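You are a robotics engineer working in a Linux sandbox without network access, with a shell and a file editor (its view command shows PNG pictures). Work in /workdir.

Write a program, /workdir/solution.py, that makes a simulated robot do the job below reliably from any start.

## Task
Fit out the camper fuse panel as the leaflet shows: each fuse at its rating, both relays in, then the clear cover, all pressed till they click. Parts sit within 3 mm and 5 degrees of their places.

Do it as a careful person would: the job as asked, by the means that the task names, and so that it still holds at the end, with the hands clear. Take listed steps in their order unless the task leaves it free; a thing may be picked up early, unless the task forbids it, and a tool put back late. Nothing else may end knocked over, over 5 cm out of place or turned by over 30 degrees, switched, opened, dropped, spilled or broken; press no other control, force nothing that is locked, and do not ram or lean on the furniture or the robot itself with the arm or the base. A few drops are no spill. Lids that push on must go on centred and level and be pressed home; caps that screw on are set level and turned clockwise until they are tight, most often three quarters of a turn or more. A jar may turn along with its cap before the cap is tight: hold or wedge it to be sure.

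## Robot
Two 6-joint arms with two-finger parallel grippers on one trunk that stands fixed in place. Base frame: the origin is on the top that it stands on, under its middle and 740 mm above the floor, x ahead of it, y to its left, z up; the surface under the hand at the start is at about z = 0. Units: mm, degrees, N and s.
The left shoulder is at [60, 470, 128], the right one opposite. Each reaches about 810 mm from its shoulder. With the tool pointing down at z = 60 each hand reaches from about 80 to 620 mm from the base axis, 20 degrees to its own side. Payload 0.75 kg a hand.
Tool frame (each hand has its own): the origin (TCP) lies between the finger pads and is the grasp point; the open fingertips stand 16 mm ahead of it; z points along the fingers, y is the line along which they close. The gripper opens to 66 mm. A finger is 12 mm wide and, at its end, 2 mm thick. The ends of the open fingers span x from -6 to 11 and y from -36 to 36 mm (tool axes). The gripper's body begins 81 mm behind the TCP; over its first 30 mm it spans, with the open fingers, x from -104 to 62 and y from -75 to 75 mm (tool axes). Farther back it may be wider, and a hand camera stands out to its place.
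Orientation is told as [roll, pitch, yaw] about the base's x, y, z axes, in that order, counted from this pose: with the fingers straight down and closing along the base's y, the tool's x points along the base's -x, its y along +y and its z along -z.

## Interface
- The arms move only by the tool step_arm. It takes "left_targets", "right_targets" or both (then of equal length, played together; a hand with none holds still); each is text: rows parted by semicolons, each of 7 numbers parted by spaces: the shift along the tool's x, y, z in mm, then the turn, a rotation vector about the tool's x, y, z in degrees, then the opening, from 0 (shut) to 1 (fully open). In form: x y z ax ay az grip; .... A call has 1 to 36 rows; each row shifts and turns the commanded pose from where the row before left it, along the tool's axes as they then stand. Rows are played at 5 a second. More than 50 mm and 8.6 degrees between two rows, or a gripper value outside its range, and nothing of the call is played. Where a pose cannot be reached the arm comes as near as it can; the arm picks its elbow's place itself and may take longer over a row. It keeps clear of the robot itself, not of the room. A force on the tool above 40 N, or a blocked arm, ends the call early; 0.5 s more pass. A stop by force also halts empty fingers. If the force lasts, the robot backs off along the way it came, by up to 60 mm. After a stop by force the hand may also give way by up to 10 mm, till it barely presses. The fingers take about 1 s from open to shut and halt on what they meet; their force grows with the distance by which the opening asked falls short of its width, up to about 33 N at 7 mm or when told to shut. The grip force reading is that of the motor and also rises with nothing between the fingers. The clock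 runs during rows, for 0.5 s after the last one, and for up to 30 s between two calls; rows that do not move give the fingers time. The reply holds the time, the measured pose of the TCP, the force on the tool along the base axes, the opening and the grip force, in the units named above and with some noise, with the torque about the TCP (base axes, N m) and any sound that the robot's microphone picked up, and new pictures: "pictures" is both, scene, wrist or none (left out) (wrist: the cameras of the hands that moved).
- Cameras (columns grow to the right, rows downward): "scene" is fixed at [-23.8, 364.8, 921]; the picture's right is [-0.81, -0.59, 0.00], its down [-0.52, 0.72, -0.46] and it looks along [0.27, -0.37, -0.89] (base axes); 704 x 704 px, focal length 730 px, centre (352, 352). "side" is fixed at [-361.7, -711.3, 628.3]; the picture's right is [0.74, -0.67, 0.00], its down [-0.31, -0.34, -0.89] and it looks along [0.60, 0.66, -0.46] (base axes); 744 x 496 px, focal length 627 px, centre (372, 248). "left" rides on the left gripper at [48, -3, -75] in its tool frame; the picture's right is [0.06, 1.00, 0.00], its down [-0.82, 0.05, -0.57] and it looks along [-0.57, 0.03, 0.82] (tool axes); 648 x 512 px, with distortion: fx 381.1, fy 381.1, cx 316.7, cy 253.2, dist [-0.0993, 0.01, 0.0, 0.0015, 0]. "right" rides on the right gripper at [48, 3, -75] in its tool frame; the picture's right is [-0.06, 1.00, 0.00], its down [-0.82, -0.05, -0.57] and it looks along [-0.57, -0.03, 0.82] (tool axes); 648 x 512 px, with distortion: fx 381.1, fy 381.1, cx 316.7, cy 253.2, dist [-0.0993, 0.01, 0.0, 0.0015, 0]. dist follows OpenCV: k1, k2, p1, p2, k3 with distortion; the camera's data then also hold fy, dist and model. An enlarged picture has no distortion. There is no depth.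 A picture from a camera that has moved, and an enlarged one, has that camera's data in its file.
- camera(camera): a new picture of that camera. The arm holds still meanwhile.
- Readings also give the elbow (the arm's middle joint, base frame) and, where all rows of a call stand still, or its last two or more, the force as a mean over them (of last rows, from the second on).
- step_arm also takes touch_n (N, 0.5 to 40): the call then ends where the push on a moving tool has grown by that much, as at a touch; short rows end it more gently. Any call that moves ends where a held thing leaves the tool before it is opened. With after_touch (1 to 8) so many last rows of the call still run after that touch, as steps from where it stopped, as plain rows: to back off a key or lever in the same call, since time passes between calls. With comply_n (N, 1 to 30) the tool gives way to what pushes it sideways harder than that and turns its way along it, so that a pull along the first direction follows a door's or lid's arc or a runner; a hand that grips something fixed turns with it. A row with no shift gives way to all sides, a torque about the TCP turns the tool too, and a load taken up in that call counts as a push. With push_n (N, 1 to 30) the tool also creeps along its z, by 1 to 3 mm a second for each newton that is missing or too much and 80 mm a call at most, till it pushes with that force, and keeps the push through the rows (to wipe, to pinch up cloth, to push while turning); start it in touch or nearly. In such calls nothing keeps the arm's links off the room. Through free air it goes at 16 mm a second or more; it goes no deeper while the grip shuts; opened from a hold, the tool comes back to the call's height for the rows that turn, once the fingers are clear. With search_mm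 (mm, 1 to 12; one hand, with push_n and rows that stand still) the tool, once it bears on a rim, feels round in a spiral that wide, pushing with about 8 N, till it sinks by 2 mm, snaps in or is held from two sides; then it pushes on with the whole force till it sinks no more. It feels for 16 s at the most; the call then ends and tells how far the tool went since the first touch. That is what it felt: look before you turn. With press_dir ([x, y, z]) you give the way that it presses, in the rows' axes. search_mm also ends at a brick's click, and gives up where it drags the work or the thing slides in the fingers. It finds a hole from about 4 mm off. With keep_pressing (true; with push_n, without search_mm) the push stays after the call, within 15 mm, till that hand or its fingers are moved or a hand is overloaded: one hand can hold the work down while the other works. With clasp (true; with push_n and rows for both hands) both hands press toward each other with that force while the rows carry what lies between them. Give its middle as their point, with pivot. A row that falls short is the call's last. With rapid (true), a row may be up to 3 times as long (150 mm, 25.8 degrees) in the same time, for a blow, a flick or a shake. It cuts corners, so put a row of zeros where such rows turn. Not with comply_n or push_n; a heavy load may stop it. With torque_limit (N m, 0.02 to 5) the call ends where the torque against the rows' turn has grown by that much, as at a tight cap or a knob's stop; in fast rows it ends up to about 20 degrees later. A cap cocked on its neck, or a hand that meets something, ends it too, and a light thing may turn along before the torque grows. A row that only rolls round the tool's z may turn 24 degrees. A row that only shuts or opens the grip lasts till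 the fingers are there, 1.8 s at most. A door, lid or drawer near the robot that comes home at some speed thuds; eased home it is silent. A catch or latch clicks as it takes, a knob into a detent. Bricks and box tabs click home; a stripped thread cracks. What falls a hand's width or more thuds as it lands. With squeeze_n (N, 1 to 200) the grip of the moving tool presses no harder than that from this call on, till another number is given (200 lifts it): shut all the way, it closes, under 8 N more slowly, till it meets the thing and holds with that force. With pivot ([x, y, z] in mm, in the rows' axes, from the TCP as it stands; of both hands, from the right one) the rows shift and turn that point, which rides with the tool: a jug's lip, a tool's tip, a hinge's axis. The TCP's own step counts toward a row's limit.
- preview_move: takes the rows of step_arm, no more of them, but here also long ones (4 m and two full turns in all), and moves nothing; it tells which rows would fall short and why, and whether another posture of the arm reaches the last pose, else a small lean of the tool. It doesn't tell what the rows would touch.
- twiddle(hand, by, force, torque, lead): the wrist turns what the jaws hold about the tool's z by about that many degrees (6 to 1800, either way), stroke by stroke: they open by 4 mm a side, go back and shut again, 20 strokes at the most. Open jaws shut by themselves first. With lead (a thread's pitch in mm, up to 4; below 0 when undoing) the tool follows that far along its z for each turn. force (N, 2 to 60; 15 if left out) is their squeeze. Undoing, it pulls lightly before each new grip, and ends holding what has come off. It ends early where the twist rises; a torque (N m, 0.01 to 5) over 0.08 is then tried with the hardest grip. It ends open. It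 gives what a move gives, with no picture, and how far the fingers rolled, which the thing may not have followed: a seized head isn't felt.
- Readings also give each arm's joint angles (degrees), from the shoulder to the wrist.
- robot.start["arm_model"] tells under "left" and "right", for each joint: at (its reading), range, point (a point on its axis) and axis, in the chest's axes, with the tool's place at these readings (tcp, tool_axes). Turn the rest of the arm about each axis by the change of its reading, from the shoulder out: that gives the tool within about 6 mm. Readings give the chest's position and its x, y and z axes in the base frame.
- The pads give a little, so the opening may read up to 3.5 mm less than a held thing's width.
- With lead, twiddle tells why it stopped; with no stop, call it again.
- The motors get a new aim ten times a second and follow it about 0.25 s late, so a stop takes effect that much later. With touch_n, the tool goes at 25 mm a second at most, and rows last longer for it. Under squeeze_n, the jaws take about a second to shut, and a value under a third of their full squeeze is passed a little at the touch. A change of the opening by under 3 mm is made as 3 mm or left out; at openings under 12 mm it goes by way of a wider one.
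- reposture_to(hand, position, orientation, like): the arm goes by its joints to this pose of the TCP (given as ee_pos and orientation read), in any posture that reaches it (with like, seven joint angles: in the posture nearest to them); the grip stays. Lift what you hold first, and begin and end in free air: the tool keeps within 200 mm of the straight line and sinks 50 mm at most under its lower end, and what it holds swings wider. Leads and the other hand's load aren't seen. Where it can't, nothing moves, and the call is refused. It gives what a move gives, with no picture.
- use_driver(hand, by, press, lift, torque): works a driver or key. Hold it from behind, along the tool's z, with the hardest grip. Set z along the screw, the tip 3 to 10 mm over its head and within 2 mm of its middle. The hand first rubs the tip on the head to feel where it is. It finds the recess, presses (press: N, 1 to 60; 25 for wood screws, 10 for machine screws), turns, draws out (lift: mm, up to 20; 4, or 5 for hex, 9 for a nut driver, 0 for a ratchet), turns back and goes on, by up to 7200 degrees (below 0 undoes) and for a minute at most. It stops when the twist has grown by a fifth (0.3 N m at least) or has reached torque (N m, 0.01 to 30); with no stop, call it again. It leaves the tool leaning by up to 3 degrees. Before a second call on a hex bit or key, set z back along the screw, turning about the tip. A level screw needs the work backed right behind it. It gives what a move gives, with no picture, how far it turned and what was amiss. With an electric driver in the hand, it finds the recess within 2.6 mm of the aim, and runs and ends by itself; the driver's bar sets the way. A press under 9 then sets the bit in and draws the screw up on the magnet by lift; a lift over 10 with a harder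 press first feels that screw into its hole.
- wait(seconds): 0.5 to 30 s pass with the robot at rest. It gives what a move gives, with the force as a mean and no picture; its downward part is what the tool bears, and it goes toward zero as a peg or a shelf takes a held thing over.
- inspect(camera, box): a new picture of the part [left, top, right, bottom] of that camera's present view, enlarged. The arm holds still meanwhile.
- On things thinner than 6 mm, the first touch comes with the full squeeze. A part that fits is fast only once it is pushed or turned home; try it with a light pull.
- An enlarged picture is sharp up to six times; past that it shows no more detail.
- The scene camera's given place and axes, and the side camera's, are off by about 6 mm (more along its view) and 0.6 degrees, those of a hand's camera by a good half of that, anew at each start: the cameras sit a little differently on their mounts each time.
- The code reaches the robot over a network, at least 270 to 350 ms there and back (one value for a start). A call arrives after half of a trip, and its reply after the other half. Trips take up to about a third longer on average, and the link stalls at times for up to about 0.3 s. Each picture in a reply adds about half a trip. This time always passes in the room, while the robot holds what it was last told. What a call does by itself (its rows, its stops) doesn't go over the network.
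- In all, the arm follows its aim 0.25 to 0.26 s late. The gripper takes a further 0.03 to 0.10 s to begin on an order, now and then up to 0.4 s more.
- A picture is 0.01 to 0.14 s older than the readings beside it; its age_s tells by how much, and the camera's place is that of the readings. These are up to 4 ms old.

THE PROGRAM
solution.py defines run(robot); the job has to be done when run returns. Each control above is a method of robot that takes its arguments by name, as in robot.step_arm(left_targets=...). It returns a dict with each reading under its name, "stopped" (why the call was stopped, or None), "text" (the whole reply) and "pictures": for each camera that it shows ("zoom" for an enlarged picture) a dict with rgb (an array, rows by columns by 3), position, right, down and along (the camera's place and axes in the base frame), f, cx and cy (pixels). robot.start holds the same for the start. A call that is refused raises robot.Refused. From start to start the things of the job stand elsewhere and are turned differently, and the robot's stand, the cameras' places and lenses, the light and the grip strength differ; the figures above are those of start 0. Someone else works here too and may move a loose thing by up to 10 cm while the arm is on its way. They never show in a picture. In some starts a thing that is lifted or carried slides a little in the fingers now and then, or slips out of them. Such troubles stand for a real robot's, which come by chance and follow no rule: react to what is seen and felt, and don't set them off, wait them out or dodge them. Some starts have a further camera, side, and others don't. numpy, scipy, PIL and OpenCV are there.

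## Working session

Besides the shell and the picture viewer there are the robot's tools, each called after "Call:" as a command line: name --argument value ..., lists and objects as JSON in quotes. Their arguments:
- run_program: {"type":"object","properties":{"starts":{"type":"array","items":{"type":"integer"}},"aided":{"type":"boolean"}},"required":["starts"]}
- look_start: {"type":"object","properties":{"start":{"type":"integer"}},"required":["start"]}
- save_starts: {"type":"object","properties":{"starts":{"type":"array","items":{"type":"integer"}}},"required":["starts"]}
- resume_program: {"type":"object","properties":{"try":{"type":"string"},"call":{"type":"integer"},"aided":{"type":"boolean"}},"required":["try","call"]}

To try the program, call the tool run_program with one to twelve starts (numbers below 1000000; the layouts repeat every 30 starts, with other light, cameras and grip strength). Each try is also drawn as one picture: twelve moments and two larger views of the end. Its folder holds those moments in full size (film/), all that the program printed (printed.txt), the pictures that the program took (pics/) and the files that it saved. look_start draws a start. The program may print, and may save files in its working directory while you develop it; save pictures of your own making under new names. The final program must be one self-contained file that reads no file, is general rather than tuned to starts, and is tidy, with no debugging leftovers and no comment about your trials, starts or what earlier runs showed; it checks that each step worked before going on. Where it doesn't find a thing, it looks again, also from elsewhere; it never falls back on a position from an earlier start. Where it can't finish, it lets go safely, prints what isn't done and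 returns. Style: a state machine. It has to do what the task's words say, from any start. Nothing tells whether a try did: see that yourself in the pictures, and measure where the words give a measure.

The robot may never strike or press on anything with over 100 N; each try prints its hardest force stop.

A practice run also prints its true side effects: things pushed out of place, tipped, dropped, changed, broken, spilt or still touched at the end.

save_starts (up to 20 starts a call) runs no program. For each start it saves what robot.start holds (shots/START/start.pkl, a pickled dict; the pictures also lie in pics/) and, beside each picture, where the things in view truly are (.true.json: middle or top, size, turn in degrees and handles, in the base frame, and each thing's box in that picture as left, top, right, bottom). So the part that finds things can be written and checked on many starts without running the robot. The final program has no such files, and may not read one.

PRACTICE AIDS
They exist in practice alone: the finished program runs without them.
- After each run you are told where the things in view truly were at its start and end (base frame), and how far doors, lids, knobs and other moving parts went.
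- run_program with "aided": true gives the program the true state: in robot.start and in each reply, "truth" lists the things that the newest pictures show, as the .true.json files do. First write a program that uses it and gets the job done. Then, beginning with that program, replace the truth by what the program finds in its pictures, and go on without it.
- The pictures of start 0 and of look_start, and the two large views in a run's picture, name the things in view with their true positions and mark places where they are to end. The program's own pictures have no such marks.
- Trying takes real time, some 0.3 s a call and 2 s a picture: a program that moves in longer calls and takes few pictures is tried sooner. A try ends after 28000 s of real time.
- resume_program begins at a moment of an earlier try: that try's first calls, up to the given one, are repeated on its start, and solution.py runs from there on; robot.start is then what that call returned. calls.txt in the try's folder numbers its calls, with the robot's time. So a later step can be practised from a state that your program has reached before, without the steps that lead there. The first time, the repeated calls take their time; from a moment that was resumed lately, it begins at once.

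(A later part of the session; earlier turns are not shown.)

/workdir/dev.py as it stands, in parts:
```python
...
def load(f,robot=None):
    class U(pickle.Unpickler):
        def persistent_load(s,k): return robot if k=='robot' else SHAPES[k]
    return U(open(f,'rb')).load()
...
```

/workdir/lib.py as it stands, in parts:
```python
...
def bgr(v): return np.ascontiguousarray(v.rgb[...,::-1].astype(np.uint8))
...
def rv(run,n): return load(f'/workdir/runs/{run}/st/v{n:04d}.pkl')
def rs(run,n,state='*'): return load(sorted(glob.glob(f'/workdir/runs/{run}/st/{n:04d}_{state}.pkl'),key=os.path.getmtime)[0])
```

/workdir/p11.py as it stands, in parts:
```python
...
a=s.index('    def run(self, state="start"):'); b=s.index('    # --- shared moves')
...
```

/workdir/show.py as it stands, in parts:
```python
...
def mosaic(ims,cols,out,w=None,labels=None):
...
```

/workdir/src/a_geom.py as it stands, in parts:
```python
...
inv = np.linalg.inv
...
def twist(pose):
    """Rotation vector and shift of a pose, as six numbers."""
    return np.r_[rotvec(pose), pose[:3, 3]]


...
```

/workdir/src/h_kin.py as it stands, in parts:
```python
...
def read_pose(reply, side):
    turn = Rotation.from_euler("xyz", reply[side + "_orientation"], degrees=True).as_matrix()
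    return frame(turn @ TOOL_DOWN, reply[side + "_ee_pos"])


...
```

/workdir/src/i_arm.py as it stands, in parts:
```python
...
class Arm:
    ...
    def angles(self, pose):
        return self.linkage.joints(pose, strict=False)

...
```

```bash
cd /workdir; for s in 31 32 38 41; do python sm.py 051_start$s | grep -E '^==|GAVE|<<' | cut -c1-1900; done; grep -c "#### DROP" runs/051_start*/log.txt; grep "GAVE" runs/051_start*/log.txt
```

```text
== 051_start31
30 A fuse t=0: STA0 SUR3 CAL22 LOC37 q.89 l-10>-10/0.1 PIC39 short #### DROP [353.   2.  81.] <<EXC Dropped ['mycarry:2468', 'carry:2204', 'go:1942', 'check_grip:1962'] [400.16   8.38  8>> REC52 SUR53 LOC72 q.83 l0>0/4.6S PIC74 short slip(6d,1mm) slip(7d,4mm) SET93 LOC108 q.70 l-35>55/2.7 PIC110 slip(3d,4mm) slip(6d,1mm) INS125 seek(0.1,-1.2,z6.3) PRE137 snap h-0.3/F26
60 A fuse t=527: LOC251 q.75 r35>35/1.5 PIC253 #### DROP [330. 117. 110.] <<EXC Dropped ['mycarry:2468', 'carry:2204', 'go:1942', 'check_grip:1962'] [399.04 -88.65  8>> REC267 SUR268 LOC287 q.77 l0>0/10.9S PIC289 short slip(7d,1mm) SET303 LOC315 q.71 l45>-45/2.5 PIC317 slip(0d,4mm) INS333 slip(9d,1mm) seek(-1.2,-0.8,z8.3) PRE345 snap h0.2/F25
first relay t=844: LOC407 q.74 r55>-35/2.7 PIC409 #### DROP [ 402. -169.  148.] THUD <<EXC Dropped ['mycarry:2468', 'carry:2204', 'go:1942', 'check_grip:1962'] [ 402.95 -167.9  >> REC425 SUR426 LOC445 q.81 r0>0/4.6S PIC447 short SET463 LOC475 q.82 r-35>55/2.7 PIC477 short short INS497 snap STOP <<EXC Halted ['insert:2247', 'mytouch:2428', 'touch:1880', 'nudge:1866'] [ 399.24 -163.53   >> REC510 slip(70d,3mm) !held INS515 STOP <<EXC Halted ['insert:2247', 'mytouch:2428', 'touch:1880', 'nudge:1866'] [ 381.3  -159.63   >> REC519 slip(3d,12mm) slip(47d,20mm) PUT523 slip(98d,15mm) SET526 short LOC538 STOP short <<EXC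 Halted ['locate:2100', 'go_to_view:1983', 'go:1941', 'travel:1811'] [254.64 -76.45  40>> REC541 SUR542 short short LOC564 q.79 r-35>55/10.0S PIC567 short slip(180d,26mm) SET580 STOP LOC589 q.00 LOC591 q.00 SUR593 LOC612 q.69 r0>0/9.1S PIC615 short SET629 LOC644 q.83 r45>-45/6.1S PIC646 short SET664 LOC674 q.79 r0>0/2.1 PIC676 INS690 t/o slip(1d,3mm) seek(5.8,-6.0,z36.8) STOP <<EXC Halted ['insert:2247', 'mytouch:2428', 'touch:1880', 'nudge:1866'] [ 398.67 -163.74   >> REC706 slip(1d,6mm) INS710 t/o seek(2.8,1.2,z36.9) STOP <<EXC Halted ['insert:2247', 'mytouch:2428', 'touch:1880', 'nudge:1866'] [ 397.79 -161.42   >> REC725 slip(1d,10mm) PUT729 short SET734 LOC742 q.83 r0>0/2.1 PIC744 INS759 t/o seek(5.9,0.5,z35.4) t/o seek(5.6,-1.5,z34.7) STOP <<EXC Halted ['insert:2247', 'mytouch:2428', 'touch:1880', 'nudge:1866'] [ 401.94 -153.33   >> REC784 slip(3d,15mm) INS788 t/o seek(-2.8,-2.5,z36.2) PUT798 short SET803 LOC808 q.83 r0>0/2.4 PIC810 INS824 t/o seek(4.0,-0.8,z36.6) t/o seek(-1.4,-6.3,z36.2) STOP <<EXC Halted ['insert:2247', 'mytouch:2428', 'touch:1880', 'nudge:1866'] [ 401.02 -157.35   >> REC845 slip(1d,6mm) FIN849 #### GAVE UP first relay
second relay t=1852: LOC862 q.21 LOC864 q.19 SUR866 LOC885 q.81 r0>0/0.0 PIC889 short #### DROP [ 375. -305.   65.] <<EXC Dropped ['mycarry:2468', 'carry:2204', 'go:1942', 'check_grip:1962'] [ 399.79 -204.97 >> REC904 SUR905 LOC924 q.21 LOC927 q.23 LOC929 q.00 LOC931 q.00 LOC933 q.27 LOC935 q.25 LOC937 q.00 LOC939 q.36 SUR941 LOC960 q.30 LOC963 q.14 LOC965 q.00 LOC967 q.00 LOC969 q.29 LOC971 q.34 LOC973 q.00 LOC975 q.00 SUR977 LOC996 q.21 LOC999 q.19 LOC1001 q.00 LOC1003 q.00 LOC1005 q.28 LOC1007 q.30 LOC1009 q.26 LOC1011 q.00 SUR1013 LOC1032 q.21 LOC1035 q.24 LOC1037 q.00 FIN1039 #### GAVE UP second relay
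cover t=2308: LOC1039 q.90 r0>0/0.0 PIC1041 q.89 slip(0d,3mm) slip(0d,4mm) #### DROP [ 408. -388.   94.] <<EXC Dropped ['mycarry:2468', 'carry:2204', 'go:1942', 'check_grip:1962'] [ 400.82 -103.87 >> REC1056 SUR1057 LOC1076 q.87 r0>0/0.0 PIC1079 q.95 INS1093 snap seek(0.7,-1.9,z-0.9) PRE1104 h0.2/F22
== 051_start32
30 A fuse t=0: STA0 SUR3 CAL22 LOC39 q.81 l0>0/0.0 PIC41 slip(2d,3mm) #### DROP [272.  65.  86.] <<EXC Dropped ['mycarry:2468', 'carry:2204', 'go:1942', 'check_grip:1962'] [348.41  51.27  8>> REC55 SUR56 LOC75 q.69 l35>-55/3.2 PIC77 INS89 seek(-0.4,0.9,z6.3) PRE103 snap h-0.6/F25
20 A fuse t=394: LOC164 q.91 l10>10/0.1 PIC166 #### DROP [267. 162. 126.] <<EXC Dropped ['mycarry:2468', 'carry:2204', 'go:1942', 'check_grip:1962'] [348.23  -9.95  8>> REC179 SUR180 LOC199 q.79 l45>45/7.9S PIC201 slip(4d,1mm) SET215 LOC225 q.86 l45>-45/2.5 PIC227 INS239 slip(5d,1mm) seek(-1.1,2.2,z6.0) PRE253 snap h0.2/F26
60 A fuse t=636: LOC271 q.80 l-10>-10/0.2 PIC273 #### DROP [265. 241. 115.] <<EXC Dropped ['mycarry:2468', 'carry:2204', 'go:1942', 'check_grip:1962'] [349.59 -34.65  7>> REC287 SUR288 LOC307 q.00 LOC310 q.76 l45>-45/7.6 PIC312 short slip(3d,3mm) INS328 slip(22d,8mm) seek(12.1,-0.7,z3.4) PUT337 slip(8d,3mm) SET339 LOC350 q.76 l0>0/4.1S PIC352 SET362 LOC372 q.70 l45>-45/2.6 PIC374 INS388 seek(-0.4,0.5,z4.3) PRE401 snap h0.0/F27
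40 A fuse t=951: LOC420 q.91 l20>20/0.6 PIC422 #### DROP [210. 131. 104.] <<EXC Dropped ['mycarry:2468', 'carry:2204', 'go:1942', 'check_grip:1962'] [348.14 -71.36  8>> REC434 SUR435 LOC454 q.85 DRA456 short LOC473 q.85 l0>0/4.1S PIC475 slip(4d,1mm) slip(7d,0mm) SET489 LOC506 q.75 r45>-45/3.0 PIC508 short INS526 seek(-0.2,-1.2,z7.0) PRE539 snap h0.2/F27
first relay t=1230: LOC555 q.70 r45>-45/2.6 PIC557 #### DROP [103. -85.  83.] <<EXC Dropped ['mycarry:2468', 'carry:2204', 'go:1942', 'check_grip:1962'] [ 348.54 -116.67 >> REC573 SUR574 LOC593 q.83 DRA595 short LOC610 q.73 DRA612 LOC623 q.62 r45>-45/4.7S PIC625 l-35>55/13.4S PIC629 slip(127d,25mm) PUT646 SET649 LOC660 q.83 r-35>55/7.1S PIC662 l-35>55/13.1S PIC667 slip(126d,25mm) PUT682 SET685 short LOC696 q.70 r-35>55/7.9S PIC699 slip(180d,25mm) SET716 short LOC730 short <<EXC Halted ['locate:2100', 'go_to_view:1983', 'go:1941', 'travel:1811'] [ 437.42 -425.24  >> REC737 SUR738 short <<EXC Halted ['survey:2043', 'go:1941', 'travel:1811'] [ 433.7  -317.99  284.79] 65.9>> REC748 SUR749 short <<EXC Halted ['survey:2043', 'go:1941', 'travel:1811'] [ 405.17 -325.62  284.76] 65.9>> REC757 SUR758 short <<EXC Halted ['survey:2043', 'go:1941', 'travel:1811'] [ 311.57 -272.68  321.  ] 65.9>> REC765 SUR766 short <<EXC Halted ['survey:2043', 'go:1941', 'travel:1811'] [ 305.54 -243.75  323.46] 65.9>> REC773 SUR774 short <<EXC Halted ['survey:2043', 'go:1941', 'travel:1811'] [ 340.42 -296.57  240.04] 65.9>> REC781 SUR782 short <<EXC Halted ['survey:2043', 'go:1941', 'travel:1811'] [ 334.2  -272.93  235.18] 65.9>> REC789 FIN790 #### GAVE UP first relay
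second relay t=2068: LOC790 short <<EXC Halted ['locate:2100', 'go_to_view:1983', 'go:1941', 'travel:1811'] [ 182.63 -181.35  >> REC797 SUR798 short <<EXC Halted ['survey:2043', 'go:1941', 'travel:1811'] [ 322.71 -274.18  228.1 ] 65.9>> REC805 SUR806 short <<EXC Halted ['survey:2043', 'go:1941', 'travel:1811'] [ 322.04 -255.66  222.03] 65.9>> REC813 SUR814 short <<EXC Halted ['survey:2043', 'go:1941', 'travel:1811'] [ 321.87 -303.68  234.24] 65.9>> REC821 SUR822 short <<EXC Halted ['survey:2043', 'go:1941', 'travel:1811'] [ 313.11 -275.09  235.44] 65.9>> REC829 SUR830 short <<EXC Halted ['survey:2043', 'go:1941', 'travel:1811'] [ 310.8  -255.89  234.6 ] 65.9>> REC837 SUR838 short <<EXC Halted ['survey:2043', 'go:1941', 'travel:1811'] [ 299.42 -293.49  247.54] 65.9>> REC845 SUR846 short <<EXC Halted ['survey:2043', 'go:1941', 'travel:1811'] [ 302.66 -265.88  251.38] 65.9>> REC853 FIN854 #### GAVE UP second relay
cover t=2441: LOC854 short <<EXC Halted ['locate:2096', 'go_to_view:1983', 'go:1941', 'travel:1811'] [ 333.99 -204.14  >> REC861 SUR862 short <<EXC Halted ['survey:2043', 'go:1941', 'travel:1811'] [ 287.17 -265.85  260.78] 65.9>> REC869 SUR870 short <<EXC Halted ['survey:2043', 'go:1941', 'travel:1811'] [ 282.76 -248.54  261.27] 65.9>> REC877 SUR878 short <<EXC Halted ['survey:2043', 'go:1941', 'travel:1811'] [ 269.13 -277.03  277.59] 65.9>> REC885 SUR886 short <<EXC Halted ['survey:2043', 'go:1941', 'travel:1811'] [ 258.79 -251.27  283.01] 65.9>> REC893 SUR894 short <<EXC Halted ['survey:2043', 'go:1941', 'travel:1811'] [ 281.4  -237.33  295.08] 65.9>> REC901 SUR902 short <<EXC Halted ['survey:2043', 'go:1941', 'travel:1811'] [ 242.13 -248.86  295.08] 65.9>> REC912 SUR913 short <<EXC Halted ['survey:2043', 'go:1941', 'travel:1811'] [ 231.28 -228.74  294.11] 65.9>>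 REC923 FIN924 #### GAVE UP cover
 t=2866: FIN924 LEA924 short <<EXC Halted ['leave:2323', 'park:1965', 'go:1941', 'travel:1811'] [ 250.42 -260.14  278.04]>>
== 051_start38
50 A fuse t=193: LOC82 q.90 r0>0/0.0 PIC84 #### DROP [279. -75. 112.] <<EXC Dropped ['mycarry:2468', 'carry:2204', 'go:1942', 'check_grip:1962'] [397.43 -89.53  8>> REC99 SUR100 LOC119 q.72 r0>0/4.2S PIC122 SET134 LOC145 q.80 r-35>55/2.7 PIC147 slip(6d,2mm) INS162 t/o seek(-7.5,9.6,z12.4) short seek(1.6,0.9,z5.2) PRE192 snap h-0.2/F26
60 A fuse t=555: LOC258 q.88 r20>20/0.5 PIC260 #### DROP [ 397. -145.  120.] <<EXC Dropped ['mycarry:2468', 'carry:2204', 'go:1942', 'check_grip:1962'] [ 397.07 -146.24 >> REC275 SUR276 LOC295 q.75 r0>0/4.0S PIC298 short LOC310 q.71 r45>-45/3.4 PIC312 slip(4d,4mm) INS325 slip(5d,2mm) seek(0.7,0.9,z8.4) PRE339 snap h-0.4/F27
40 A fuse t=788: LOC357 q.89 r0>0/0.0 PIC359 short #### DROP [301. -46. 112.] <<EXC Dropped ['mycarry:2468', 'carry:2204', 'go:1942', 'check_grip:1962'] [ 397.03 -183.43 >> REC378 SUR379 LOC398 q.64 r0>0/5.6S PIC400 short slip(5d,1mm) PUT416 SET418 LOC428 q.76 r45>-45/2.5 PIC430 INS445 seek(0.3,1.2,z7.2) PRE459 snap h-0.7/F29
second relay t=1224: LOC557 q.68 r45>-45/4.0S PIC559 #### DROP [ 155. -181.   71.] <<EXC Dropped ['mycarry:2468', 'carry:2204', 'go:1942', 'check_grip:1962'] [ 174.27 -231.11 >> REC571 SUR572 LOC591 q.77 r0>0/9.4S PIC594 SET607 LOC618 q.82 r45>-45/4.3S PIC620 slip(10d,7mm) slip(2d,4mm) SET634 LOC645 q.83 r0>0/0.0 PIC647 INS658 t/o seek(0.4,1.3,z4.5) PRE673 snap h-0.4/F27
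cover t=1528: LOC693 q.90 r0>0/0.0 PIC695 q.94 #### DROP [ 419. -346.  113.] <<EXC Dropped ['mycarry:2468', 'carry:2204', 'go:1942', 'check_grip:1962'] [ 397.   -161.53 >> REC707 SUR708 LOC727 q.70 r0>0/0.0 PIC730 q.65 slip(1d,3mm) INS744 t/o seek(-0.5,-3.1,z31.2) t/o seek(1.3,-0.3,z30.9) t/o seek(3.7,-5.9,z30.9) slip(2d,3mm) t/o seek(-1.0,-1.5,z30.2) slip(2d,3mm) PUT785 short SET791 LOC805 q.65 r0>0/0.0 PIC807 q.69 INS820 t/o seek(-2.8,-3.3,z31.0) slip(2d,3mm) t/o seek(-8.8,-0.6,z25.7) slip(2d,7mm) t/o seek(1.5,-1.9,z31.3) t/o seek(2.9,2.4,z31.0) PUT863 short SET867 LOC874 q.62 r20>20/0.7 PIC876 q.74 short slip(5d,2mm) slip(5d,2mm) INS891 t/o seek(0.6,3.1,z31.4) t/o seek(-0.6,4.7,z30.8) t/o seek(-2.9,4.8,z30.6) t/o seek(-0.1,-0.7,z30.5) PUT930 slip(1d,3mm) SET935 LOC946 q.65 r20>20/0.5 PIC948 q.64 INS962 t/o seek(2.2,2.0,z30.5) t/o seek(-0.4,-2.0,z29.0) slip(1d,3mm) t/o seek(-7.4,-3.1,z30.2) slip(1d,3mm) PUT992 short SET996 LOC1002 q.60 r-20>-20/0.5 PIC1004 q.69 INS1018 t/o seek(-5.1,2.7,z33.6) t/o seek(3.5,-6.0,z32.6) t/o seek(1.1,-10.7,z31.3) t/o seek(3.3,-5.3,z33.1) slip(2d,3mm) PUT1057 slip(0d,4mm) SET1060 LOC1072 q.66 r-20>-20/0.5 PIC1074 q.67 short INS1087 t/o seek(0.9,5.0,z30.6) slip(1d,3mm) t/o seek(3.0,0.7,z30.7) slip(1d,3mm) t/o seek(-1.8,-0.3,z31.4) PUT1116 short SET1120 LOC1130 q.66 r0>0/0.8 PIC1132 q.63 INS1146 t/o seek(3.5,-1.4,z31.7) t/o seek(0.1,-4.9,z33.3) t/o seek(-4.5,-5.5,z28.5) slip(1d,5mm) STOP <<EXC Halted ['insert:2247', 'mytouch:2428', 'touch:1880', 'nudge:1866'] [ 398.43 -188.88   >> REC1182 slip(2d,5mm) FIN1186 #### GAVE UP cover
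== 051_start41
50 A fuse t=202: LOC91 q.86 l10>10/0.1 PIC93 #### DROP [234. -41. 112.] <<EXC Dropped ['mycarry:2468', 'carry:2204', 'go:1942', 'check_grip:1962'] [401.09  23.8   8>> REC107 SUR108 LOC127 q.73 r0>0/4.2S PIC129 short LOC142 q.67 r0>0/4.2S PIC144 short LOC157 q.71 r20>20/4.7S PIC159 short LOC172 q.68 r-20>-20/4.7S PIC174 short short SET195 LOC208 q.75 r-35>55/2.7 PIC210 short short LOC220 q.75 r55>-35/3.3 PIC222 short LOC232 q.76 r-35>55/3.5 PIC234 short LOC244 q.75 r55>-35/4.1 PIC246 short LOC256 q.76 r0>0/4.2S PIC258 short LOC270 q.70 r0>0/4.2S PIC272 short slip(5d,1mm) SET291 LOC304 q.72 r-35>55/2.7 PIC306 short LOC315 q.82 r55>-35/3.3 PIC317 short LOC330 q.83 r-35>55/3.5 PIC332 short LOC345 q.83 r55>-35/4.1 PIC347 short LOC360 q.81 r0>0/4.2S PIC362 short SET379 LOC390 q.70 r-35>55/2.7 PIC392 short LOC405 q.69 r55>-35/3.3 PIC407 short LOC420 q.75 FIN422 #### GAVE UP 50 A fuse
60 A fuse t=1066: LOC479 q.91 r20>20/0.6 PIC481 #### DROP [400. -32. 122.] <<EXC Dropped ['mycarry:2468', 'carry:2204', 'go:1942', 'check_grip:1962'] [399.87 -29.97  9>> REC495 SUR496 LOC515 q.77 r-35>55/3.1 PIC517 short slip(2d,3mm) INS536 seek(1.5,0.7,z4.2) PRE551 snap h0.2/F29
first relay t=1334: LOC610 q.89 r45>-45/2.5 PIC612 #### DROP [ 342. -220.   91.] <<EXC Dropped ['mycarry:2468', 'carry:2204', 'go:1942', 'check_grip:1962'] [ 404.84 -112.38 >> REC624 SUR625 LOC644 q.48 LOC646 q.74 r0>0/7.1S PIC648 short SET665 LOC676 q.81 r45>-45/2.8 PIC678 short slip(10d,6mm) slip(10d,4mm) INS694 t/o seek(1.0,0.3,z4.3) PRE705 short snap h1.5/F25
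cover t=1881: LOC849 q.90 r0>0/0.0 PIC851 q.93 #### DROP [411. -69. 119.] <<EXC Dropped ['mycarry:2468', 'carry:2204', 'go:1942', 'check_grip:1962'] [403.49 -49.51  9>> REC865 SUR866 LOC885 q.69 DRA887 LOC897 q.76 DRA899 short LOC914 q.75 DRA916 LOC930 q.73 PUT932 SUR932 LOC952 q.73 DRA954 LOC971 q.77 r-10>-10/8.2 PIC973 q.74 short INS991 t/o seek(1.7,-0.8,z27.9) slip(1d,5mm) t/o seek(-2.8,0.4,z31.7) t/o seek(1.7,-4.1,z30.9) PUT1018 short SET1022 LOC1027 q.45 LOC1029 q.70 l-20>-20/0.6 PIC1032 q.80 slip(1d,6mm) INS1046 t/o seek(-0.4,-1.5,z32.3) slip(0d,4mm) STOP <<EXC Halted ['insert:2247', 'mytouch:2428', 'touch:1880', 'nudge:1866'] [407.09 -41.29  89.>> REC1058 INS1062 t/o seek(-5.1,5.7,z32.2) t/o seek(-1.5,-1.1,z33.0) slip(2d,3mm) STOP <<EXC Halted ['insert:2247', 'mytouch:2428', 'touch:1880', 'nudge:1866'] [403.07 -42.57  81.>> REC1085 slip(2d,3mm) PUT1087 short SET1090 LOC1096 q.72 l20>20/0.9 PIC1098 q.58 short INS1112 t/o seek(-2.8,-0.6,z31.5) t/o seek(-2.1,1.0,z31.0) t/o seek(0.8,-0.4,z33.6) slip(2d,3mm) STOP <<EXC Halted ['insert:2247', 'mytouch:2428', 'touch:1880', 'nudge:1866'] [403.72 -48.07  81.>> REC1142 PUT1146 short SET1149 LOC1157 q.74 r20>20/0.9 PIC1159 q.26 !again LOC1163 q.70 r10>10/0.9 PIC1165 q.56 short INS1180 t/o seek(1.4,0.9,z31.5) short t/o seek(1.6,5.2,z30.3) t/o seek(-1.4,4.3,z29.8) t/o seek(4.6,-3.5,z30.5) t/o seek(-5.0,-9.6,z28.4) slip(3d,5mm) PUT1228 short SET1231 LOC1236 q.68 r-20>-20/0.7 PIC1238 short q.55 short LOC1248 q.55 l-10>-10/1.6 PIC1251 q.72 short INS1268 t/o seek(-1.9,-1.3,z30.7) slip(2d,3mm) t/o seek(-2.8,-1.0,z28.9) slip(1d,3mm) t/o seek(-3.9,1.5,z29.0) slip(2d,4mm) PUT1296 short SET1302 LOC1310 q.68 l20>20/1.2 PIC1312 q.72 short INS1326 t/o seek(1.4,-1.6,z31.3) t/o seek(-7.0,2.3,z31.5) t/o seek(-2.3,0.0,z30.8) t/o seek(1.4,-4.4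,z30.5) PUT1358 short SET1362 LOC1369 q.68 l-20>-20/1.4 PIC1371 q.69 FIN1384 #### GAVE UP cover
runs/051_start31/log.txt:5
runs/051_start32/log.txt:5
runs/051_start34/log.txt:6
runs/051_start36/log.txt:6
runs/051_start38/log.txt:5
runs/051_start40/log.txt:4
runs/051_start41/log.txt:4
runs/051_start44/log.txt:5
runs/051_start31/log.txt:#### GAVE UP first relay
runs/051_start31/log.txt:#### GAVE UP second relay
runs/051_start32/log.txt:#### GAVE UP first relay
runs/051_start32/log.txt:#### GAVE UP second relay
runs/051_start32/log.txt:#### GAVE UP cover
runs/051_start38/log.txt:#### GAVE UP cover
runs/051_start41/log.txt:#### GAVE UP 50 A fuse
runs/051_start41/log.txt:#### GAVE UP cover
```

```bash
cd /workdir && sed -n '/^\[696\].*locate/,/^\[757\]/p' runs/051_start32/log.txt | cut -c1-230; cat > t76.py <<'E'
from lib import *
R='051_start32'
for n,s in ((696,'locate'),(716,'set_down'),(730,'locate'),(737,'recover'),(738,'survey'),(748,'recover'),(765,'recover')):
    job,_=rs(R,n,s); a=job.arms[1]
    print(n,'q',a.q,'cmdq',a.angles(a.command),'\n   cmd-read',twist(inv(read_pose(a.reply,'right'))@a.command),a.adrift,'lag',a.lag[1],a.lag[-1], a.reply['right_joint angles'])
E
python t76.py; sed -n 1,94p src/i_arm.py; cat src/h_kin.py
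```

```text
[696] t=1673 locate first relay left
     find_part v699 q=0.70 [ 140.51 -193.72   12.5 ] up [ 0.  0. -1.] moved [  0.51   6.28 -11.  ]
[699] t=1683 plan first relay left
     plan right -35 > 55 open 42 cost 7.9 ('station', array([ 350.83, -473.75,   14.  ]), array([0., 1., 0.])) cpu 19.8
[699] t=1683 pick first relay left
     find_again v703 q=0.46 fill=0.71 [ 0.    0.   -0.    1.08  0.93  0.64]
     settle [0.3  0.74 0.68] [ 0.54 -0.35 -0.44] F [-0.6 -0.7 -5.7]
     grip 26.7 32.6
     find_held v710 q=0.82 w=26.7 [-3.29 -0.46  0.    0.51  0.48 -0.24]
[711] t=1740 carry first relay right
     find_held v712 q=0.96 w=26.7 [-0.95  0.33  0.42 -0.08 -0.12  0.  ]
     find_held v716 q=0.95 w=26.7 [  0.36 179.6   -0.67  -0.11   0.22  25.15]
[716] t=1762 set_down first relay right
   !! 717 step ['right hand out of reach, approached as far as the arm can: row 7 (row 7: joint 6 at its end (1 is at']
   !! 719 step ['right hand out of reach, approached as far as the arm can: row 1 (row 1: joint 6 at its end (1 is at']
   !! 720 step ['right hand out of reach, approached as far as the arm can: row 1 (row 1: joint 6 at its end (1 is at']
   !! 721 step ['right hand out of reach, approached as far as the arm can: row 1 (row 1: joint 6 at its end (1 is at']
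     touch 5 [-0.62  3.55 21.27] F [-7.9  1.3  0.9] rot [  1.89  -6.61 150.23]
   !! 722 step ['right hand out of reach, approached as far as the arm can: row 1 (row 1: joint 6 at its end (1 is at']
       f7 [ 1.13  3.72 23.27] [-11.   -0.2   1.1] lead [-61.73 -33.77  59.32   0.4   -2.37  -1.18] rot [  3.13  -7.05 149.33]
       f2 [-2.75  5.92 28.16] [-4.1 -0.6  1.8] lead [-61.58 -33.91  59.77   0.24  -2.47  -1.18] rot [  5.75  -7.37 148.54]
   !! 725 step ['right hand out of reach, approached as far as the arm can: row 5 (row 5: joint 5, 6 at its end (1 is']
   !! 726 step ['right hand out of reach, approached as far as the arm can: row 1 (row 1: joint 5, 6 at its end (1 is']
   !! 728 step ['right hand out of reach, approached as far as the arm can: row 2 (row 2: joint 5, 6 at its end (1 is']
   !! 729 step ['right hand out of reach, approached as far as the arm can: row 1 (row 1: joint 5, 6 at its end (1 is']
     SHORT [145.88  -8.79   3.71] [93.4  -8.28 -8.07] F [16.1 -1.5  2.3]
[730] t=1788 locate first relay right
   !! 731 step ['right hand out of reach, approached as far as the arm can: row 2 (row 2: joint 5, 6 at its end (1 is']
   !! 732 step ['right hand out of reach, approached as far as the arm can: row 1 (row 1: joint 5, 6 at its end (1 is']
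   !! 734 step ['right hand out of reach, approached as far as the arm can: row 5 (row 5: joint 5 at its end (1 is at']
   !! 736 step ['right hand out of reach, approached as far as the arm can: row 2 (row 2: joint 5 at its end (1 is at']
     SHORT [176.25  -5.09 -36.42] [98.62 59.98  6.83] F [14.1  1.5  0.5]
   EXC Halted ['locate:2100', 'go_to_view:1983', 'go:1941', 'travel:1811'] [ 437.42 -425.24  113.33] 65.9
[737] t=1811 recover first relay right
   !! 738 step ['right hand out of reach, approached as far as the arm can: row 5 (row 5: joint 5, 6 at its end (1 is']
[738] t=1813 survey first relay right
   !! 739 step ['right hand out of reach, approached as far as the arm can: row 1 (row 1: joint 5, 6 at its end (1 is']
   !! 740 step ['right hand out of reach, approached as far as the arm can: row 1 (row 1: joint 5, 6 at its end (1 is']
   !! 741 step ['right hand out of reach, approached as far as the arm can: row 1 (row 1: joint 5, 6 at its end (1 is']
   !! 745 step ['right hand out of reach, approached as far as the arm can: row 3 (row 3: joint 5 at its end (1 is at']
   !! 747 step ['right hand out of reach, approached as far as the arm can: row 3 (row 3: joint 5 at its end (1 is at']
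     SHORT [ 192.95  -74.43 -187.42] [108.7   77.01 -30.21] F [11.9  7.5  7.6]
   EXC Halted ['survey:2043', 'go:1941', 'travel:1811'] [ 433.7  -317.99  284.79] 65.9
[748] t=1849 recover first relay right
   !! 749 step ['right hand out of reach, approached as far as the arm can: row 5 (row 5: joint 5 at its end (1 is at']
[749] t=1851 survey first relay right
   !! 750 step ['right hand out of reach, approached as far as the arm can: row 2 (row 2: joint 5 at its end (1 is at']
   !! 751 step ['right hand out of reach, approached as far as the arm can: row 2 (row 2: joint 5 at its end (1 is at']
   !! 754 step ['right hand out of reach, approached as far as the arm can: row 4 (row 4: joint 5 at its end (1 is at']
   !! 756 step ['right hand out of reach, approached as far as the arm can: row 2 (row 2: joint 5 at its end (1 is at']
     SHORT [197.    58.32 -62.59] [ 80.17 119.38 -30.24] F [12.   6.1  7.1]
   EXC Halted ['survey:2043', 'go:1941', 'travel:1811'] [ 405.17 -325.62  284.76] 65.9
[757] t=1879 recover first relay right
696 q [ -0.02 -22.17 102.16  -1.54  97.53   0.48] cmdq [  1.36 -22.78 101.96  -2.54  97.44   1.44] 
   cmd-read [ 0.9  -0.95 -0.26  0.58  2.35 -3.9 ] False lag [ 0.11  0.39 -0.1  -0.55  0.16  0.7 ] [-0.06 -0.67 -0.13 -0.19 -0.1  -0.16] [0.1, -22.2, 0.0, 102.2, -1.6, 97.5, 0.5]
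716 q [ 10.51  26.9  102.38 -17.29  95.99 162.87] cmdq [ 10.6   27.37 102.41 -17.77  96.37 163.48] 
   cmd-read [-0.29 -0.96  0.45 -0.36  0.45  1.97] False lag [ 0.06  0.5   0.03  0.19 -0.05 -0.57] [-0.06 -0.8  -0.46  1.17  0.03 -1.11] [10.5, 26.9, 0.0, 102.4, -17.2, 96.0, 162.9]
730 q [ -1.79  47.29  59.29  -0.97 117.68 175.68] cmdq [ -1.83  29.94  90.49   0.57 107.53 175.11] 
   cmd-read [  1.72  -3.57  -1.18 -78.49 -10.88  58.2 ] False lag [ 0.06  0.5   2.83  1.31 -0.05 -0.45] [-0.09 -3.6  -0.46  1.17 -2.77 -1.81] [-1.8, 47.2, 0.0, 59.5, -0.9, 117.6, 175.7]
737 q [  9.17  22.73  83.41  -4.58  94.97 155.99] cmdq [ -1.98 -15.8  129.89  -1.34  57.74 114.02] 
   cmd-read [ -17.21   23.68  -29.52 -113.97   -8.02   44.57] False lag [ 0.06  0.5   5.63  2.01 -0.05 -0.45] [-0.22 -6.4  -0.46  0.47 -5.57 -4.61] [9.2, 22.7, 0.0, 83.5, -4.5, 94.9, 156.0]
738 q [  0.75  47.78  39.16  -0.25 123.4  174.2 ] cmdq [ -1.97  14.37  77.22  -4.15 102.6  151.13] 
   cmd-read [  -7.33   14.58  -19.03 -107.68   21.14  -23.22] False lag [ 0.06  0.5   5.63  2.01 -0.05 -0.45] [-0.22 -6.4  -0.46  0.47 -5.57 -4.61] [0.7, 47.6, 0.0, 39.5, -0.2, 123.2, 174.2]
748 q [ 30.66  11.87  64.58 -17.6  104.36  59.53] cmdq [ 19.89 -30.02 102.55  -3.16  85.11  12.39] 
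   cmd-read [ -22.82   -9.91  -36.42   56.64 -139.99  -28.73] False lag [ 0.22  0.5   7.73  4.11 -0.75 -0.45] [-0.22 -9.2   0.24 -0.23 -7.67 -7.41] [30.7, 11.9, 0.0, 64.5, -17.6, 104.4, 59.5]
765 q [ 49.3  -11.6   86.33 -18.26  94.74  52.49] cmdq [ 13.89 -36.84  97.44   3.67  90.51   1.01] 
   cmd-read [ -14.22   -7.76  -17.23    6.97 -141.96  -51.07] False lag [ 0.22  0.5  10.54  9.71 -2.19 -0.45] [ -0.22 -14.8    1.64  -0.23  -9.07 -13.01] [49.3, -11.6, 0.0, 86.4, -18.2, 94.7, 52.4]

# ---------------------------------------------------------------------------
# An arm: what its readings are off by, and moves that allow for its friction
# ---------------------------------------------------------------------------
FULL_OPENING = 66.0
PAD = np.array([4.9, 0.0, 8.0])
EYE = np.array([48.0, 0.0, -75.0])
# Edges of the finger on the +y side, from its inner face: tip, inner back, outer front.
FINGER_EDGES = np.array([[(11.3, 0.1, 16.2), (-1.6, 0.0, 16.0)],
                         [(-1.6, 0.0, 16.0), (-16.6, 4.2, -24.8)],
                         [(9.4, 4.7, 10.0), (15.4, 17.75, -20.0)]])
KNUCKLE = np.array([(21, 8, -52), (21, 120, -52), (-35, 9, -75), (-35, 120, -75)])
OFFSET_SIGMA = np.array([2.0, 0.4, 0.4, 4.0, 3.0, 3.0])
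MOUNT_SIGMA = np.array([0.3, 0.3, 0.3, 3.0, 3.0, 4.0])
FINGER_MOUNT_SIGMA = np.array([0.3, 0.3, 0.3, 0.4, 0.3, 0.6])
STAND_SIGMA = np.array([0.15, 0.15, 0.15, 1.0, 1.0, 1.0])
JOINT_FRICTION = np.array([0.12, 0.8, 0.42, 0.05, 0.2, 0.15])
STIFFNESS = np.array([3.0, 4.0, 4.0, 1.5, 1.5, 0.3])  # N m per degree
PUSH_GAIN = np.array([0.5, 0.5, 0.75])


def fingertip(tool):
    """The lowest point of the shut fingers: the middle of their end, or its edge if they lean."""
    return np.array([4.9 - 6.0 * np.clip(8 * tool[2, 0], -1, 1), 0.0, 16.0])


class Halted(Exception):
    """A move through what should have been free air was stopped."""


class Arm:
    def __init__(self, robot, side):
        self.robot, self.side = robot, side
        start = robot.start
        self.linkage = Linkage(start["arm_model"][side], start["chest position"])
        self.reply = start
        self.command = read_pose(start, side)
        self.opening = FULL_OPENING
        self.optics = View(start["pictures"][side])
        self.lens = inv(self.command) @ self.optics.told
        self.offsets = np.zeros(6)
        self.mount, self.mount_prior = np.zeros(6), (np.zeros(6), MOUNT_SIGMA)
        self.stand = np.zeros(6)
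        self.lag = {1: JOINT_FRICTION.copy(), -1: -JOINT_FRICTION}
        self.sightings = []
        self.clicks = 0
        self.adrift = False
        self.bench_colour = WOOD

    # --- where it is -------------------------------------------------------
    def angles(self, pose):
        return self.linkage.joints(pose, strict=False)

    def true_pose(self, q):
        return untwist(self.stand) @ self.linkage.pose(q + self.offsets)

    def joints_for(self, pose, **limits):
        """The readings at which the tool truly has this pose; None if out of reach."""
        q = self.linkage.joints(inv(untwist(self.stand)) @ pose, **limits)
        return None if q is None else q - self.offsets

    @property
    def q(self):
        return self.angles(read_pose(self.reply, self.side))

    @property
    def pose(self):
        return self.true_pose(self.q)

    @property
    def width(self):
        return self.reply[self.side + "_grip_width"]

    @property
    def force(self):
        return np.array(self.reply[self.side + "_force"])

    @property
    def camera(self):
        return untwist(self.mount) @ self.lens

    def place_view(self, view):
        """Gives a picture of this hand its camera's true pose, and marks the fingers in it."""
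        view.arm, view.q = self, self.angles(view.told @ inv(self.lens))
        view.tool = self.true_pose(view.q)
        view.pose, view.bench = view.tool @ self.camera, self.bench_colour
        view.hidden[:] = 0
        for side in (-1, 1):
            finger = view.tool @ np.diag([1.0, side, 1.0, 1.0]) @ shift(y=view.width / 2)
            margin = view.focal[0] * 0.012
            view.hide(finger, np.vstack([FINGER_EDGES.reshape(-1, 3), (21.8, 31.7, -52)]), margin)
            view.hide(finger, np.vstack([FINGER_EDGES[1], KNUCKLE]) + [0, 1, 0], margin)
        return view


# ---------------------------------------------------------------------------
# The arm's geometry
# ---------------------------------------------------------------------------
def turn_y(angle):
    c, s = np.cos(np.radians(angle)), np.sin(np.radians(angle))
    return np.array([[c, 0, s], [0, 1, 0], [-s, 0, c]])


def turn_z(angle):
    c, s = np.cos(np.radians(angle)), np.sin(np.radians(angle))
    return np.array([[c, -s, 0], [s, c, 0], [0, 0, 1]])


class Linkage:
    """Six joints: waist, shoulder, elbow, and a wrist whose three axes meet."""

    def __init__(self, model, chest):
        moving = [i for i, (low, high) in enumerate(model["range"]) if high > low]
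        self.moving = moving
        self.limits = np.array(model["range"])[moving]
        points = np.array(model["point"])[moving] + chest
        self.sense = np.sign(model["axis"][0][2])
        self.shoulder = points[1]
        self.upper, self.fore = norm(points[2] - points[1]), norm(points[4] - points[2])
        self.hand = norm(model["tcp"] + np.array(chest) - points[4])
        rise = np.degrees(np.arccos((points[2] - points[1])[2] / self.upper))
        waist = np.radians(self.sense * model["at"][0])
        ahead = (points[2] - points[1])[:2] @ [np.cos(waist), np.sin(waist)]
        self.crook = np.copysign(rise, ahead) - model["at"][1]

    def chain(self, q):
        """The tool's pose, and each joint's place and axis."""
        waist = turn_z(self.sense * q[0])
        fore = waist @ turn_y(q[1] + q[2])
        rolled = fore @ turn_z(self.sense * q[3])
        tool = rolled @ turn_y(q[4]) @ turn_z(self.sense * q[5])
        elbow = self.shoulder + (waist @ turn_y(q[1] + self.crook))[:, 2] * self.upper
        wrist = elbow + fore[:, 2] * self.fore
        places = np.array([self.shoulder, self.shoulder, elbow, wrist, wrist, wrist])
        axes = np.array([self.sense * waist[:, 2], waist[:, 1], waist[:, 1],
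                         self.sense * fore[:, 2], rolled[:, 1], self.sense * tool[:, 2]])
        return frame(tool, wrist + tool[:, 2] * self.hand), places, axes

    def pose(self, q):
        return self.chain(q)[0]

    def joints(self, pose, margin=0.0, longest=None, strict=True):
        """The joint angles for a tool pose, elbow up; None where it is out of reach."""
        x, y, z = pose[:3, 3] - pose[:3, 2] * self.hand - self.shoulder
        span = np.sqrt(x * x + y * y + z * z)
        if strict and not 150 < span < (longest or 598.0):
            return None
        waist = np.degrees(np.arctan2(y, x))
        lean = np.degrees(np.arctan2(np.hypot(x, y), z))
        a, b = self.upper, self.fore
        span = min(span, a + b - 3 if longest is None else longest)
        upper = lean - np.degrees(np.arccos((a * a + span * span - b * b) / (2 * a * span)))
        fore = lean + np.degrees(np.arccos((b * b + span * span - a * a) / (2 * b * span)))
        rest = (turn_z(waist) @ turn_y(fore)).T @ pose[:3, :3]
        roll, pitch, spin = np.degrees([np.arctan2(rest[1, 2], rest[0, 2]),
                                        np.arccos(np.clip(rest[2, 2], -1, 1)),
                                        np.arctan2(rest[2, 1], -rest[2, 0])])
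        q = np.array([self.sense * waist, upper - self.crook, fore - upper + self.crook,
                      self.sense * roll, pitch, self.sense * spin])
        within = (q > self.limits[:, 0] + margin).all() and (q < self.limits[:, 1] - margin).all()
        return q if within or not strict else None


def read_pose(reply, side):
    turn = Rotation.from_euler("xyz", reply[side + "_orientation"], degrees=True).as_matrix()
    return frame(turn @ TOOL_DOWN, reply[side + "_ee_pos"])


def tool_pose(point, yaw, tilt=0.0):
    """The tool pointing down at this yaw; a tilt above 0 lowers the hand camera's side."""
    return frame(turn_z(yaw) @ TOOL_DOWN @ turn_y(-tilt), point)
```

```bash
cd /workdir && grep -c "out of reach" runs/0{36,41,42,50,51}_*/log.txt | grep -v ":0"; sed -n 10,23p dev.py; python - <<'E'
from lib import *
R='051_start32'
job,_=rs(R,730,'locate'); print(job.arms[1].reply['text'][:900]); print(job.arms[1].reply['stopped'])
print(job.arms[1].linkage.limits)
ns=(593,610,623,660,696,699,703,710,712,716)
ims=[]
for n in ns:
    try: ims.append(bgr(rv(R,n)))
    except Exception as e: print(n,e); ims.append(np.zeros((10,10,3),np.uint8))
mosaic(ims,5,'v/a.png',330,[str(n) for n in ns])
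import glob
L={1:[],-1:[]}
for f in glob.glob('runs/050_start*/st/*_next_part.pkl'):
    job,_=load(f)
    for a in job.arms:
        for s in L: L[s].append(a.lag[s])
for s in L: print(s,np.min(L[s],0),np.max(L[s],0))
E
sed -n '/^def find_held/,/^def /p' src/g_find.py; sed -n '/^\[593\].*locate/,/^\[660\]/p' runs/051_start32/log.txt | grep 'find_\|^\[' | cut -c1-150
```

```text
runs/050_start64/log.txt:1
runs/051_start31/log.txt:14
runs/051_start32/log.txt:25
class Spy:
    def __init__(s,r,n=0): s.r,s.n,s.start,s.Refused,s.t,s.truth=r,n,r.start,r.Refused,0,{}
    def __getattr__(s,k):
        f=getattr(s.r,k)
        def g(**kw):
            s.n+=1
            try: x=f(**kw)
            except s.Refused as e: print('   !!REFUSED',k,e); raise
            s.t=x.get('t',s.t)
            for t in x.get('truth',[]) or []: s.truth.setdefault(t['name'],[]).append((s.n,t))
            ex=[l for l in x['text'].split('\n') if l and not l.startswith(('t:','left_','right_','left j','right j','chest','pict','stops so far')) ]
            if ex and k in('step_arm','reposture_to'): print('   !!',s.n,k[:4],[e.replace('the commanded pose is now the measured one','').replace('since the first touch','')[:100] for e in ex])
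            return x
        return g
t: 1788.1
left_ee_pos: [287.3, 468.6, 283.6]
left_orientation: [-4.2, -0.3, 1.7]
left_force: [0.7, 0.2, -0.1]
left_moment: [0.01, 0.04, 0.0]
left_grip_width: 65.8
left_grasp_force: 0.0
left_joint angles: [-3.4, -24.1, 0.0, 103.2, 4.3, 100.8, -1.0]
left_elbow: [-8.0, 465.9, 426.1]
right_ee_pos: [468.4, -485.6, 59.1]
right_orientation: [-2.9, -44.2, -176.4]
right_force: [16.1, -1.5, 2.3]
right_moment: [-0.1, 0.01, -0.08]
right_grip_width: 36.8
right_grasp_force: 0.2
right_joint angles: [-1.8, 47.2, 0.0, 59.5, -0.9, 117.6, 175.7]
right_elbow: [319.8, -478.1, 288.0]
right joints allow a turn about the tool's z of: [0.0, -350.0]
chest position: [-0.2, 0.2, 128.0]
chest axes: [[1.0, 0.0, 0.0001], [0.0, 1.0, -0.0001], [-0.0001, 0.0001, 1.0]]
None
[[-175.  175.]
 [-104.   70.]
 [   2.  178.]
 [-175.  175.]
 [-105.  126.]
 [-175.  175.]]
610 [Errno 2] No such file or directory: '/workdir/runs/051_start32/st/v0610.pkl'
623 [Errno 2] No such file or directory: '/workdir/runs/051_start32/st/v0623.pkl'
660 [Errno 2] No such file or directory: '/workdir/runs/051_start32/st/v0660.pkl'
696 [Errno 2] No such file or directory: '/workdir/runs/051_start32/st/v0696.pkl'
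1 [ 0.06 -0.53 -0.63 -0.63 -0.46 -0.22] [0.22 1.16 1.31 0.82 0.72 1.06]
-1 [-0.22 -2.99 -1.2  -1.24 -0.7  -0.61] [-0.06 -0.45  0.43  0.31  0.36  1.01]
def find_held(view, colour, shape, hold):
    """A held part's pose in the tool's axes, from where it was before; None if it isn't seen."""
    pose, closing = view.tool @ hold, view.tool[:3, 1]
    whole = copy.copy(view)
    whole.hidden = np.zeros_like(view.hidden)
    finder = close_finder(whole, colour, shape, pose, held=True)
    sigma = freedom(pose, closing, 6, 0.6, 0.7, 4)
    tight = sigma / [1 + 30 * blindness(shape, hold), 1, 1, 1, 1, 1]
    best, quality = finder.fit(finder.match([pose], 3)[0] if shape is RELAY else pose, tight)
    if shape is FUSE and (quality < 0.7 or not alike(best, pose, 5, 8)):
        outline = EdgeFinder(whole, shape, pose)  # glare takes a face's colour, but not its edges
        other, better = outline.fit(outline.match([pose], 3)[0], tight)
        if better > 0.75:
            best, quality = other, better
    if quality < 0.7:
        poses = [shape.placed(frame(angle * closing) @ pose, shape.centre(pose) + near * view.pose[:3, 2])
                 for near in (0, -5, 5, 10) for angle in (0, -8, 8, -16, 16, -26, 26, -38, 38)]
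        other = finder.fit(finder.match(poses, 12)[0], sigma, [1.6 * r for r in finder.reaches[:2]])[0]
        other, better = finder.fit(other, sigma)
        if better > quality + 0.12:
            best, quality = other, better
    found = inv(view.tool) @ rechecked(view, colour, shape, best)
    if shape is COVER:  # its ends are seen too poorly to tell of a shift along it
        found = found @ shift(y=(apply(inv(found), PAD) - apply(inv(hold), PAD))[1])
    return found if quality > 0.35 else None
[593] t=1327 locate first relay left
     find_part v595 q=0.83 [  75.08 -104.78   12.5 ] up [ 0. -0. -1.] moved [ 0.08  0.22 -5.5 ]
[595] t=1338 plan first relay left
[595] t=1338 drag first relay left
[610] t=1372 locate first relay left
     find_part v612 q=0.73 [  97.1  -108.91   12.5 ] up [-0. -0. -1.] moved [-7.98 -4.13  0.  ]
[612] t=1374 plan first relay left
[612] t=1374 drag first relay left
[623] t=1403 locate first relay left
     find_part v625 q=0.62 [ 104.43 -114.62   14.  ] up [ 1. -0. -0.] moved [-22.67  -5.71   1.5 ]
[625] t=1405 plan first relay left
[625] t=1405 pick first relay left
     find_again v629 q=0.45 fill=0.64 [-126.21   -2.33  126.21    8.55   -1.09   12.11]
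[629] t=1429 plan first relay right
[629] t=1429 pick first relay right
     find_again v634 q=0.35 fill=0.66 [ 0.    0.    0.76  0.46 -0.33 -2.43]
     find_held v640 q=0.89 w=26.7 [-1.06 -2.34  0.32 -0.35  0.06 -0.32]
[641] t=1478 carry first relay left
     find_held v642 q=0.99 w=26.7 [ 1.04 -0.15 -0.55  0.03 -0.02 -0.87]
     find_held v646 q=0.93 w=26.7 [-127.11  127.2     4.15    0.53   -0.81   24.98]
[646] t=1499 put_aside first relay left
     find_held v649 q=0.83 w=26.7 [ 1.54  0.74 -0.01 -0.36  0.49 -0.05]
[649] t=1513 set_down first relay left
[660] t=1531 locate first relay left
```

View /workdir/v/a.png

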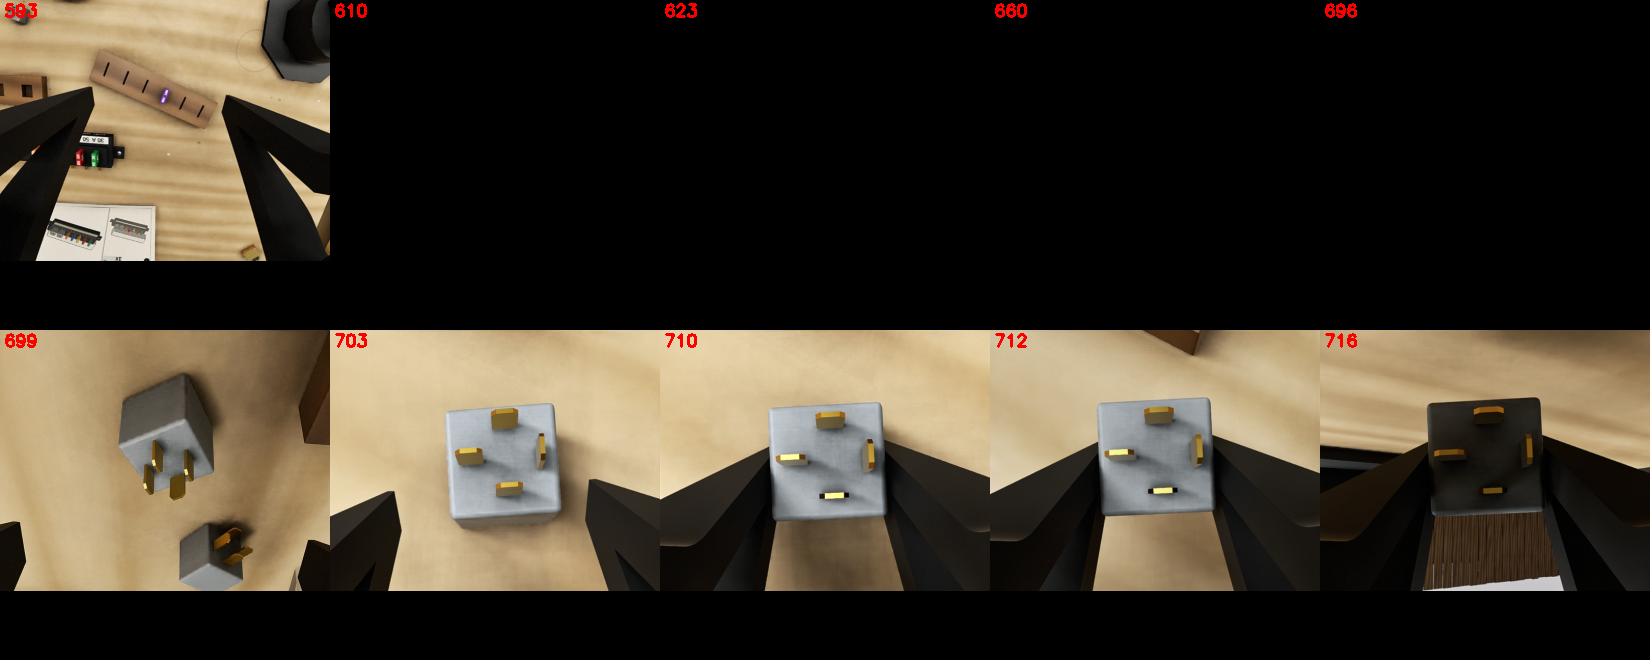

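```bash
cd /workdir && grep -B6 -A8 "out of reach" runs/050_start64/log.txt | cut -c1-200; grep -h "out of reach" runs/0[0-5]*/log.txt runs/0[0-5]*/printed.txt 2>/dev/null | cut -c1-200 | sed 's/[0-9]\+/N/g' | sort | uniq -c | sort -rn | head -8; sed -n '/^def rechecked/,/^def /p' src/g_find.py; grep -n "rechecked\|find_held" src/*.py; grep -n "slip([0-9][0-9][0-9]d\|slip([6-9][0-9]d" <(python sm.py 036 041 042 050) | cut -c1-260
```

```text
     find_held v423 q=0.88 w=26.8 [-0.7   0.14  0.05 -0.2  -0.22 -1.11]
[424] t=966 carry second relay right
     find_held v425 q=0.76 w=26.8 [ 2.55  0.09 -0.36  0.01  0.79 -0.39]
     find_held v427 q=0.72 w=26.8 [ 1.5   0.55  0.66 -0.21  0.46  0.27]
[427] t=975 set_down second relay right
     touch 13 [0.72 0.09 0.34] F [-0.4  0.2  4.7] rot [ 0.18 -2.34 -0.23]
   !! 441 step ['right hand out of reach, approached as far as the arm can: row 1 (row 1: the arm would meet the robo']
       f7 [0.52 0.09 0.24] [-0.8 -0.3  6. ] lead [-0.02  0.84  2.26  0.1   0.31 -0.1 ] rot [ 0.18 -2.34 -0.23]
       f2 [0.62 0.09 0.14] [ 1.2 -2.   6.2] lead [-0.02  0.67  2.12  0.12  0.31 -0.09] rot [ 0.19 -2.34 -0.23]
     SHORT [12.54  1.99  9.48] [7.7  0.41 4.76] F [ 3.1 -0.9  1.7]
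[446] t=1004 locate second relay right
     SHORT [9.82 0.17 8.59] [ 2.54 -1.41  2.03] F [0.1 0.  4.2]
     find_part v449 q=0.75 [ 229.85 -438.07   14.  ] up [ 0. -1. -0.] moved [9.85 1.93 0.  ]
[449] t=1008 plan second relay right
     plan right -35 > 55 open 42 cost 2.7 final cpu 0.0
     32    !! N step ['right hand out of reach, approached as far as the arm can: row N (row N: joint N at its end (N is at']
     11    !! N step ['right hand out of reach, approached as far as the arm can: row N (row N: joint N, N at its end (N is']
      2    !! N step ['right hand out of reach, approached as far as the arm can: row N (row N: the arm would meet the robo']
      2    !! N step ['right hand out of reach, approached as far as the arm can: row N (row N: joint N at its end (N is ']
      1    !! N step ['right hand out of reach, approached as far as the arm can: row N (row N: joint N at its end (N is at', 'stopped in row N (right hand): the force on the tool passed its limit at N N (
      1    !! N step ["right hand out of reach, approached as far as the arm can: row N (row N: the arm can't take that pos"]
def rechecked(view, colour, shape, pose):
    """A relay's pose turned over or round, if this picture plainly shows it so."""
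    return keyed(view, shape, right_way_up(view, colour, shape, pose, 60)) if shape is RELAY else pose


def find_again(view, colour, shape, pose):
src/g_find.py:253:def rechecked(view, colour, shape, pose):
src/g_find.py:273:    return None if best is None else rechecked(view, colour, shape, best)
src/g_find.py:289:def find_held(view, colour, shape, hold):
src/g_find.py:310:    found = inv(view.tool) @ rechecked(view, colour, shape, best)
src/n_job.py:120:        hold = find_held(view, part.colour, part.shape, self.grip.hold)
```

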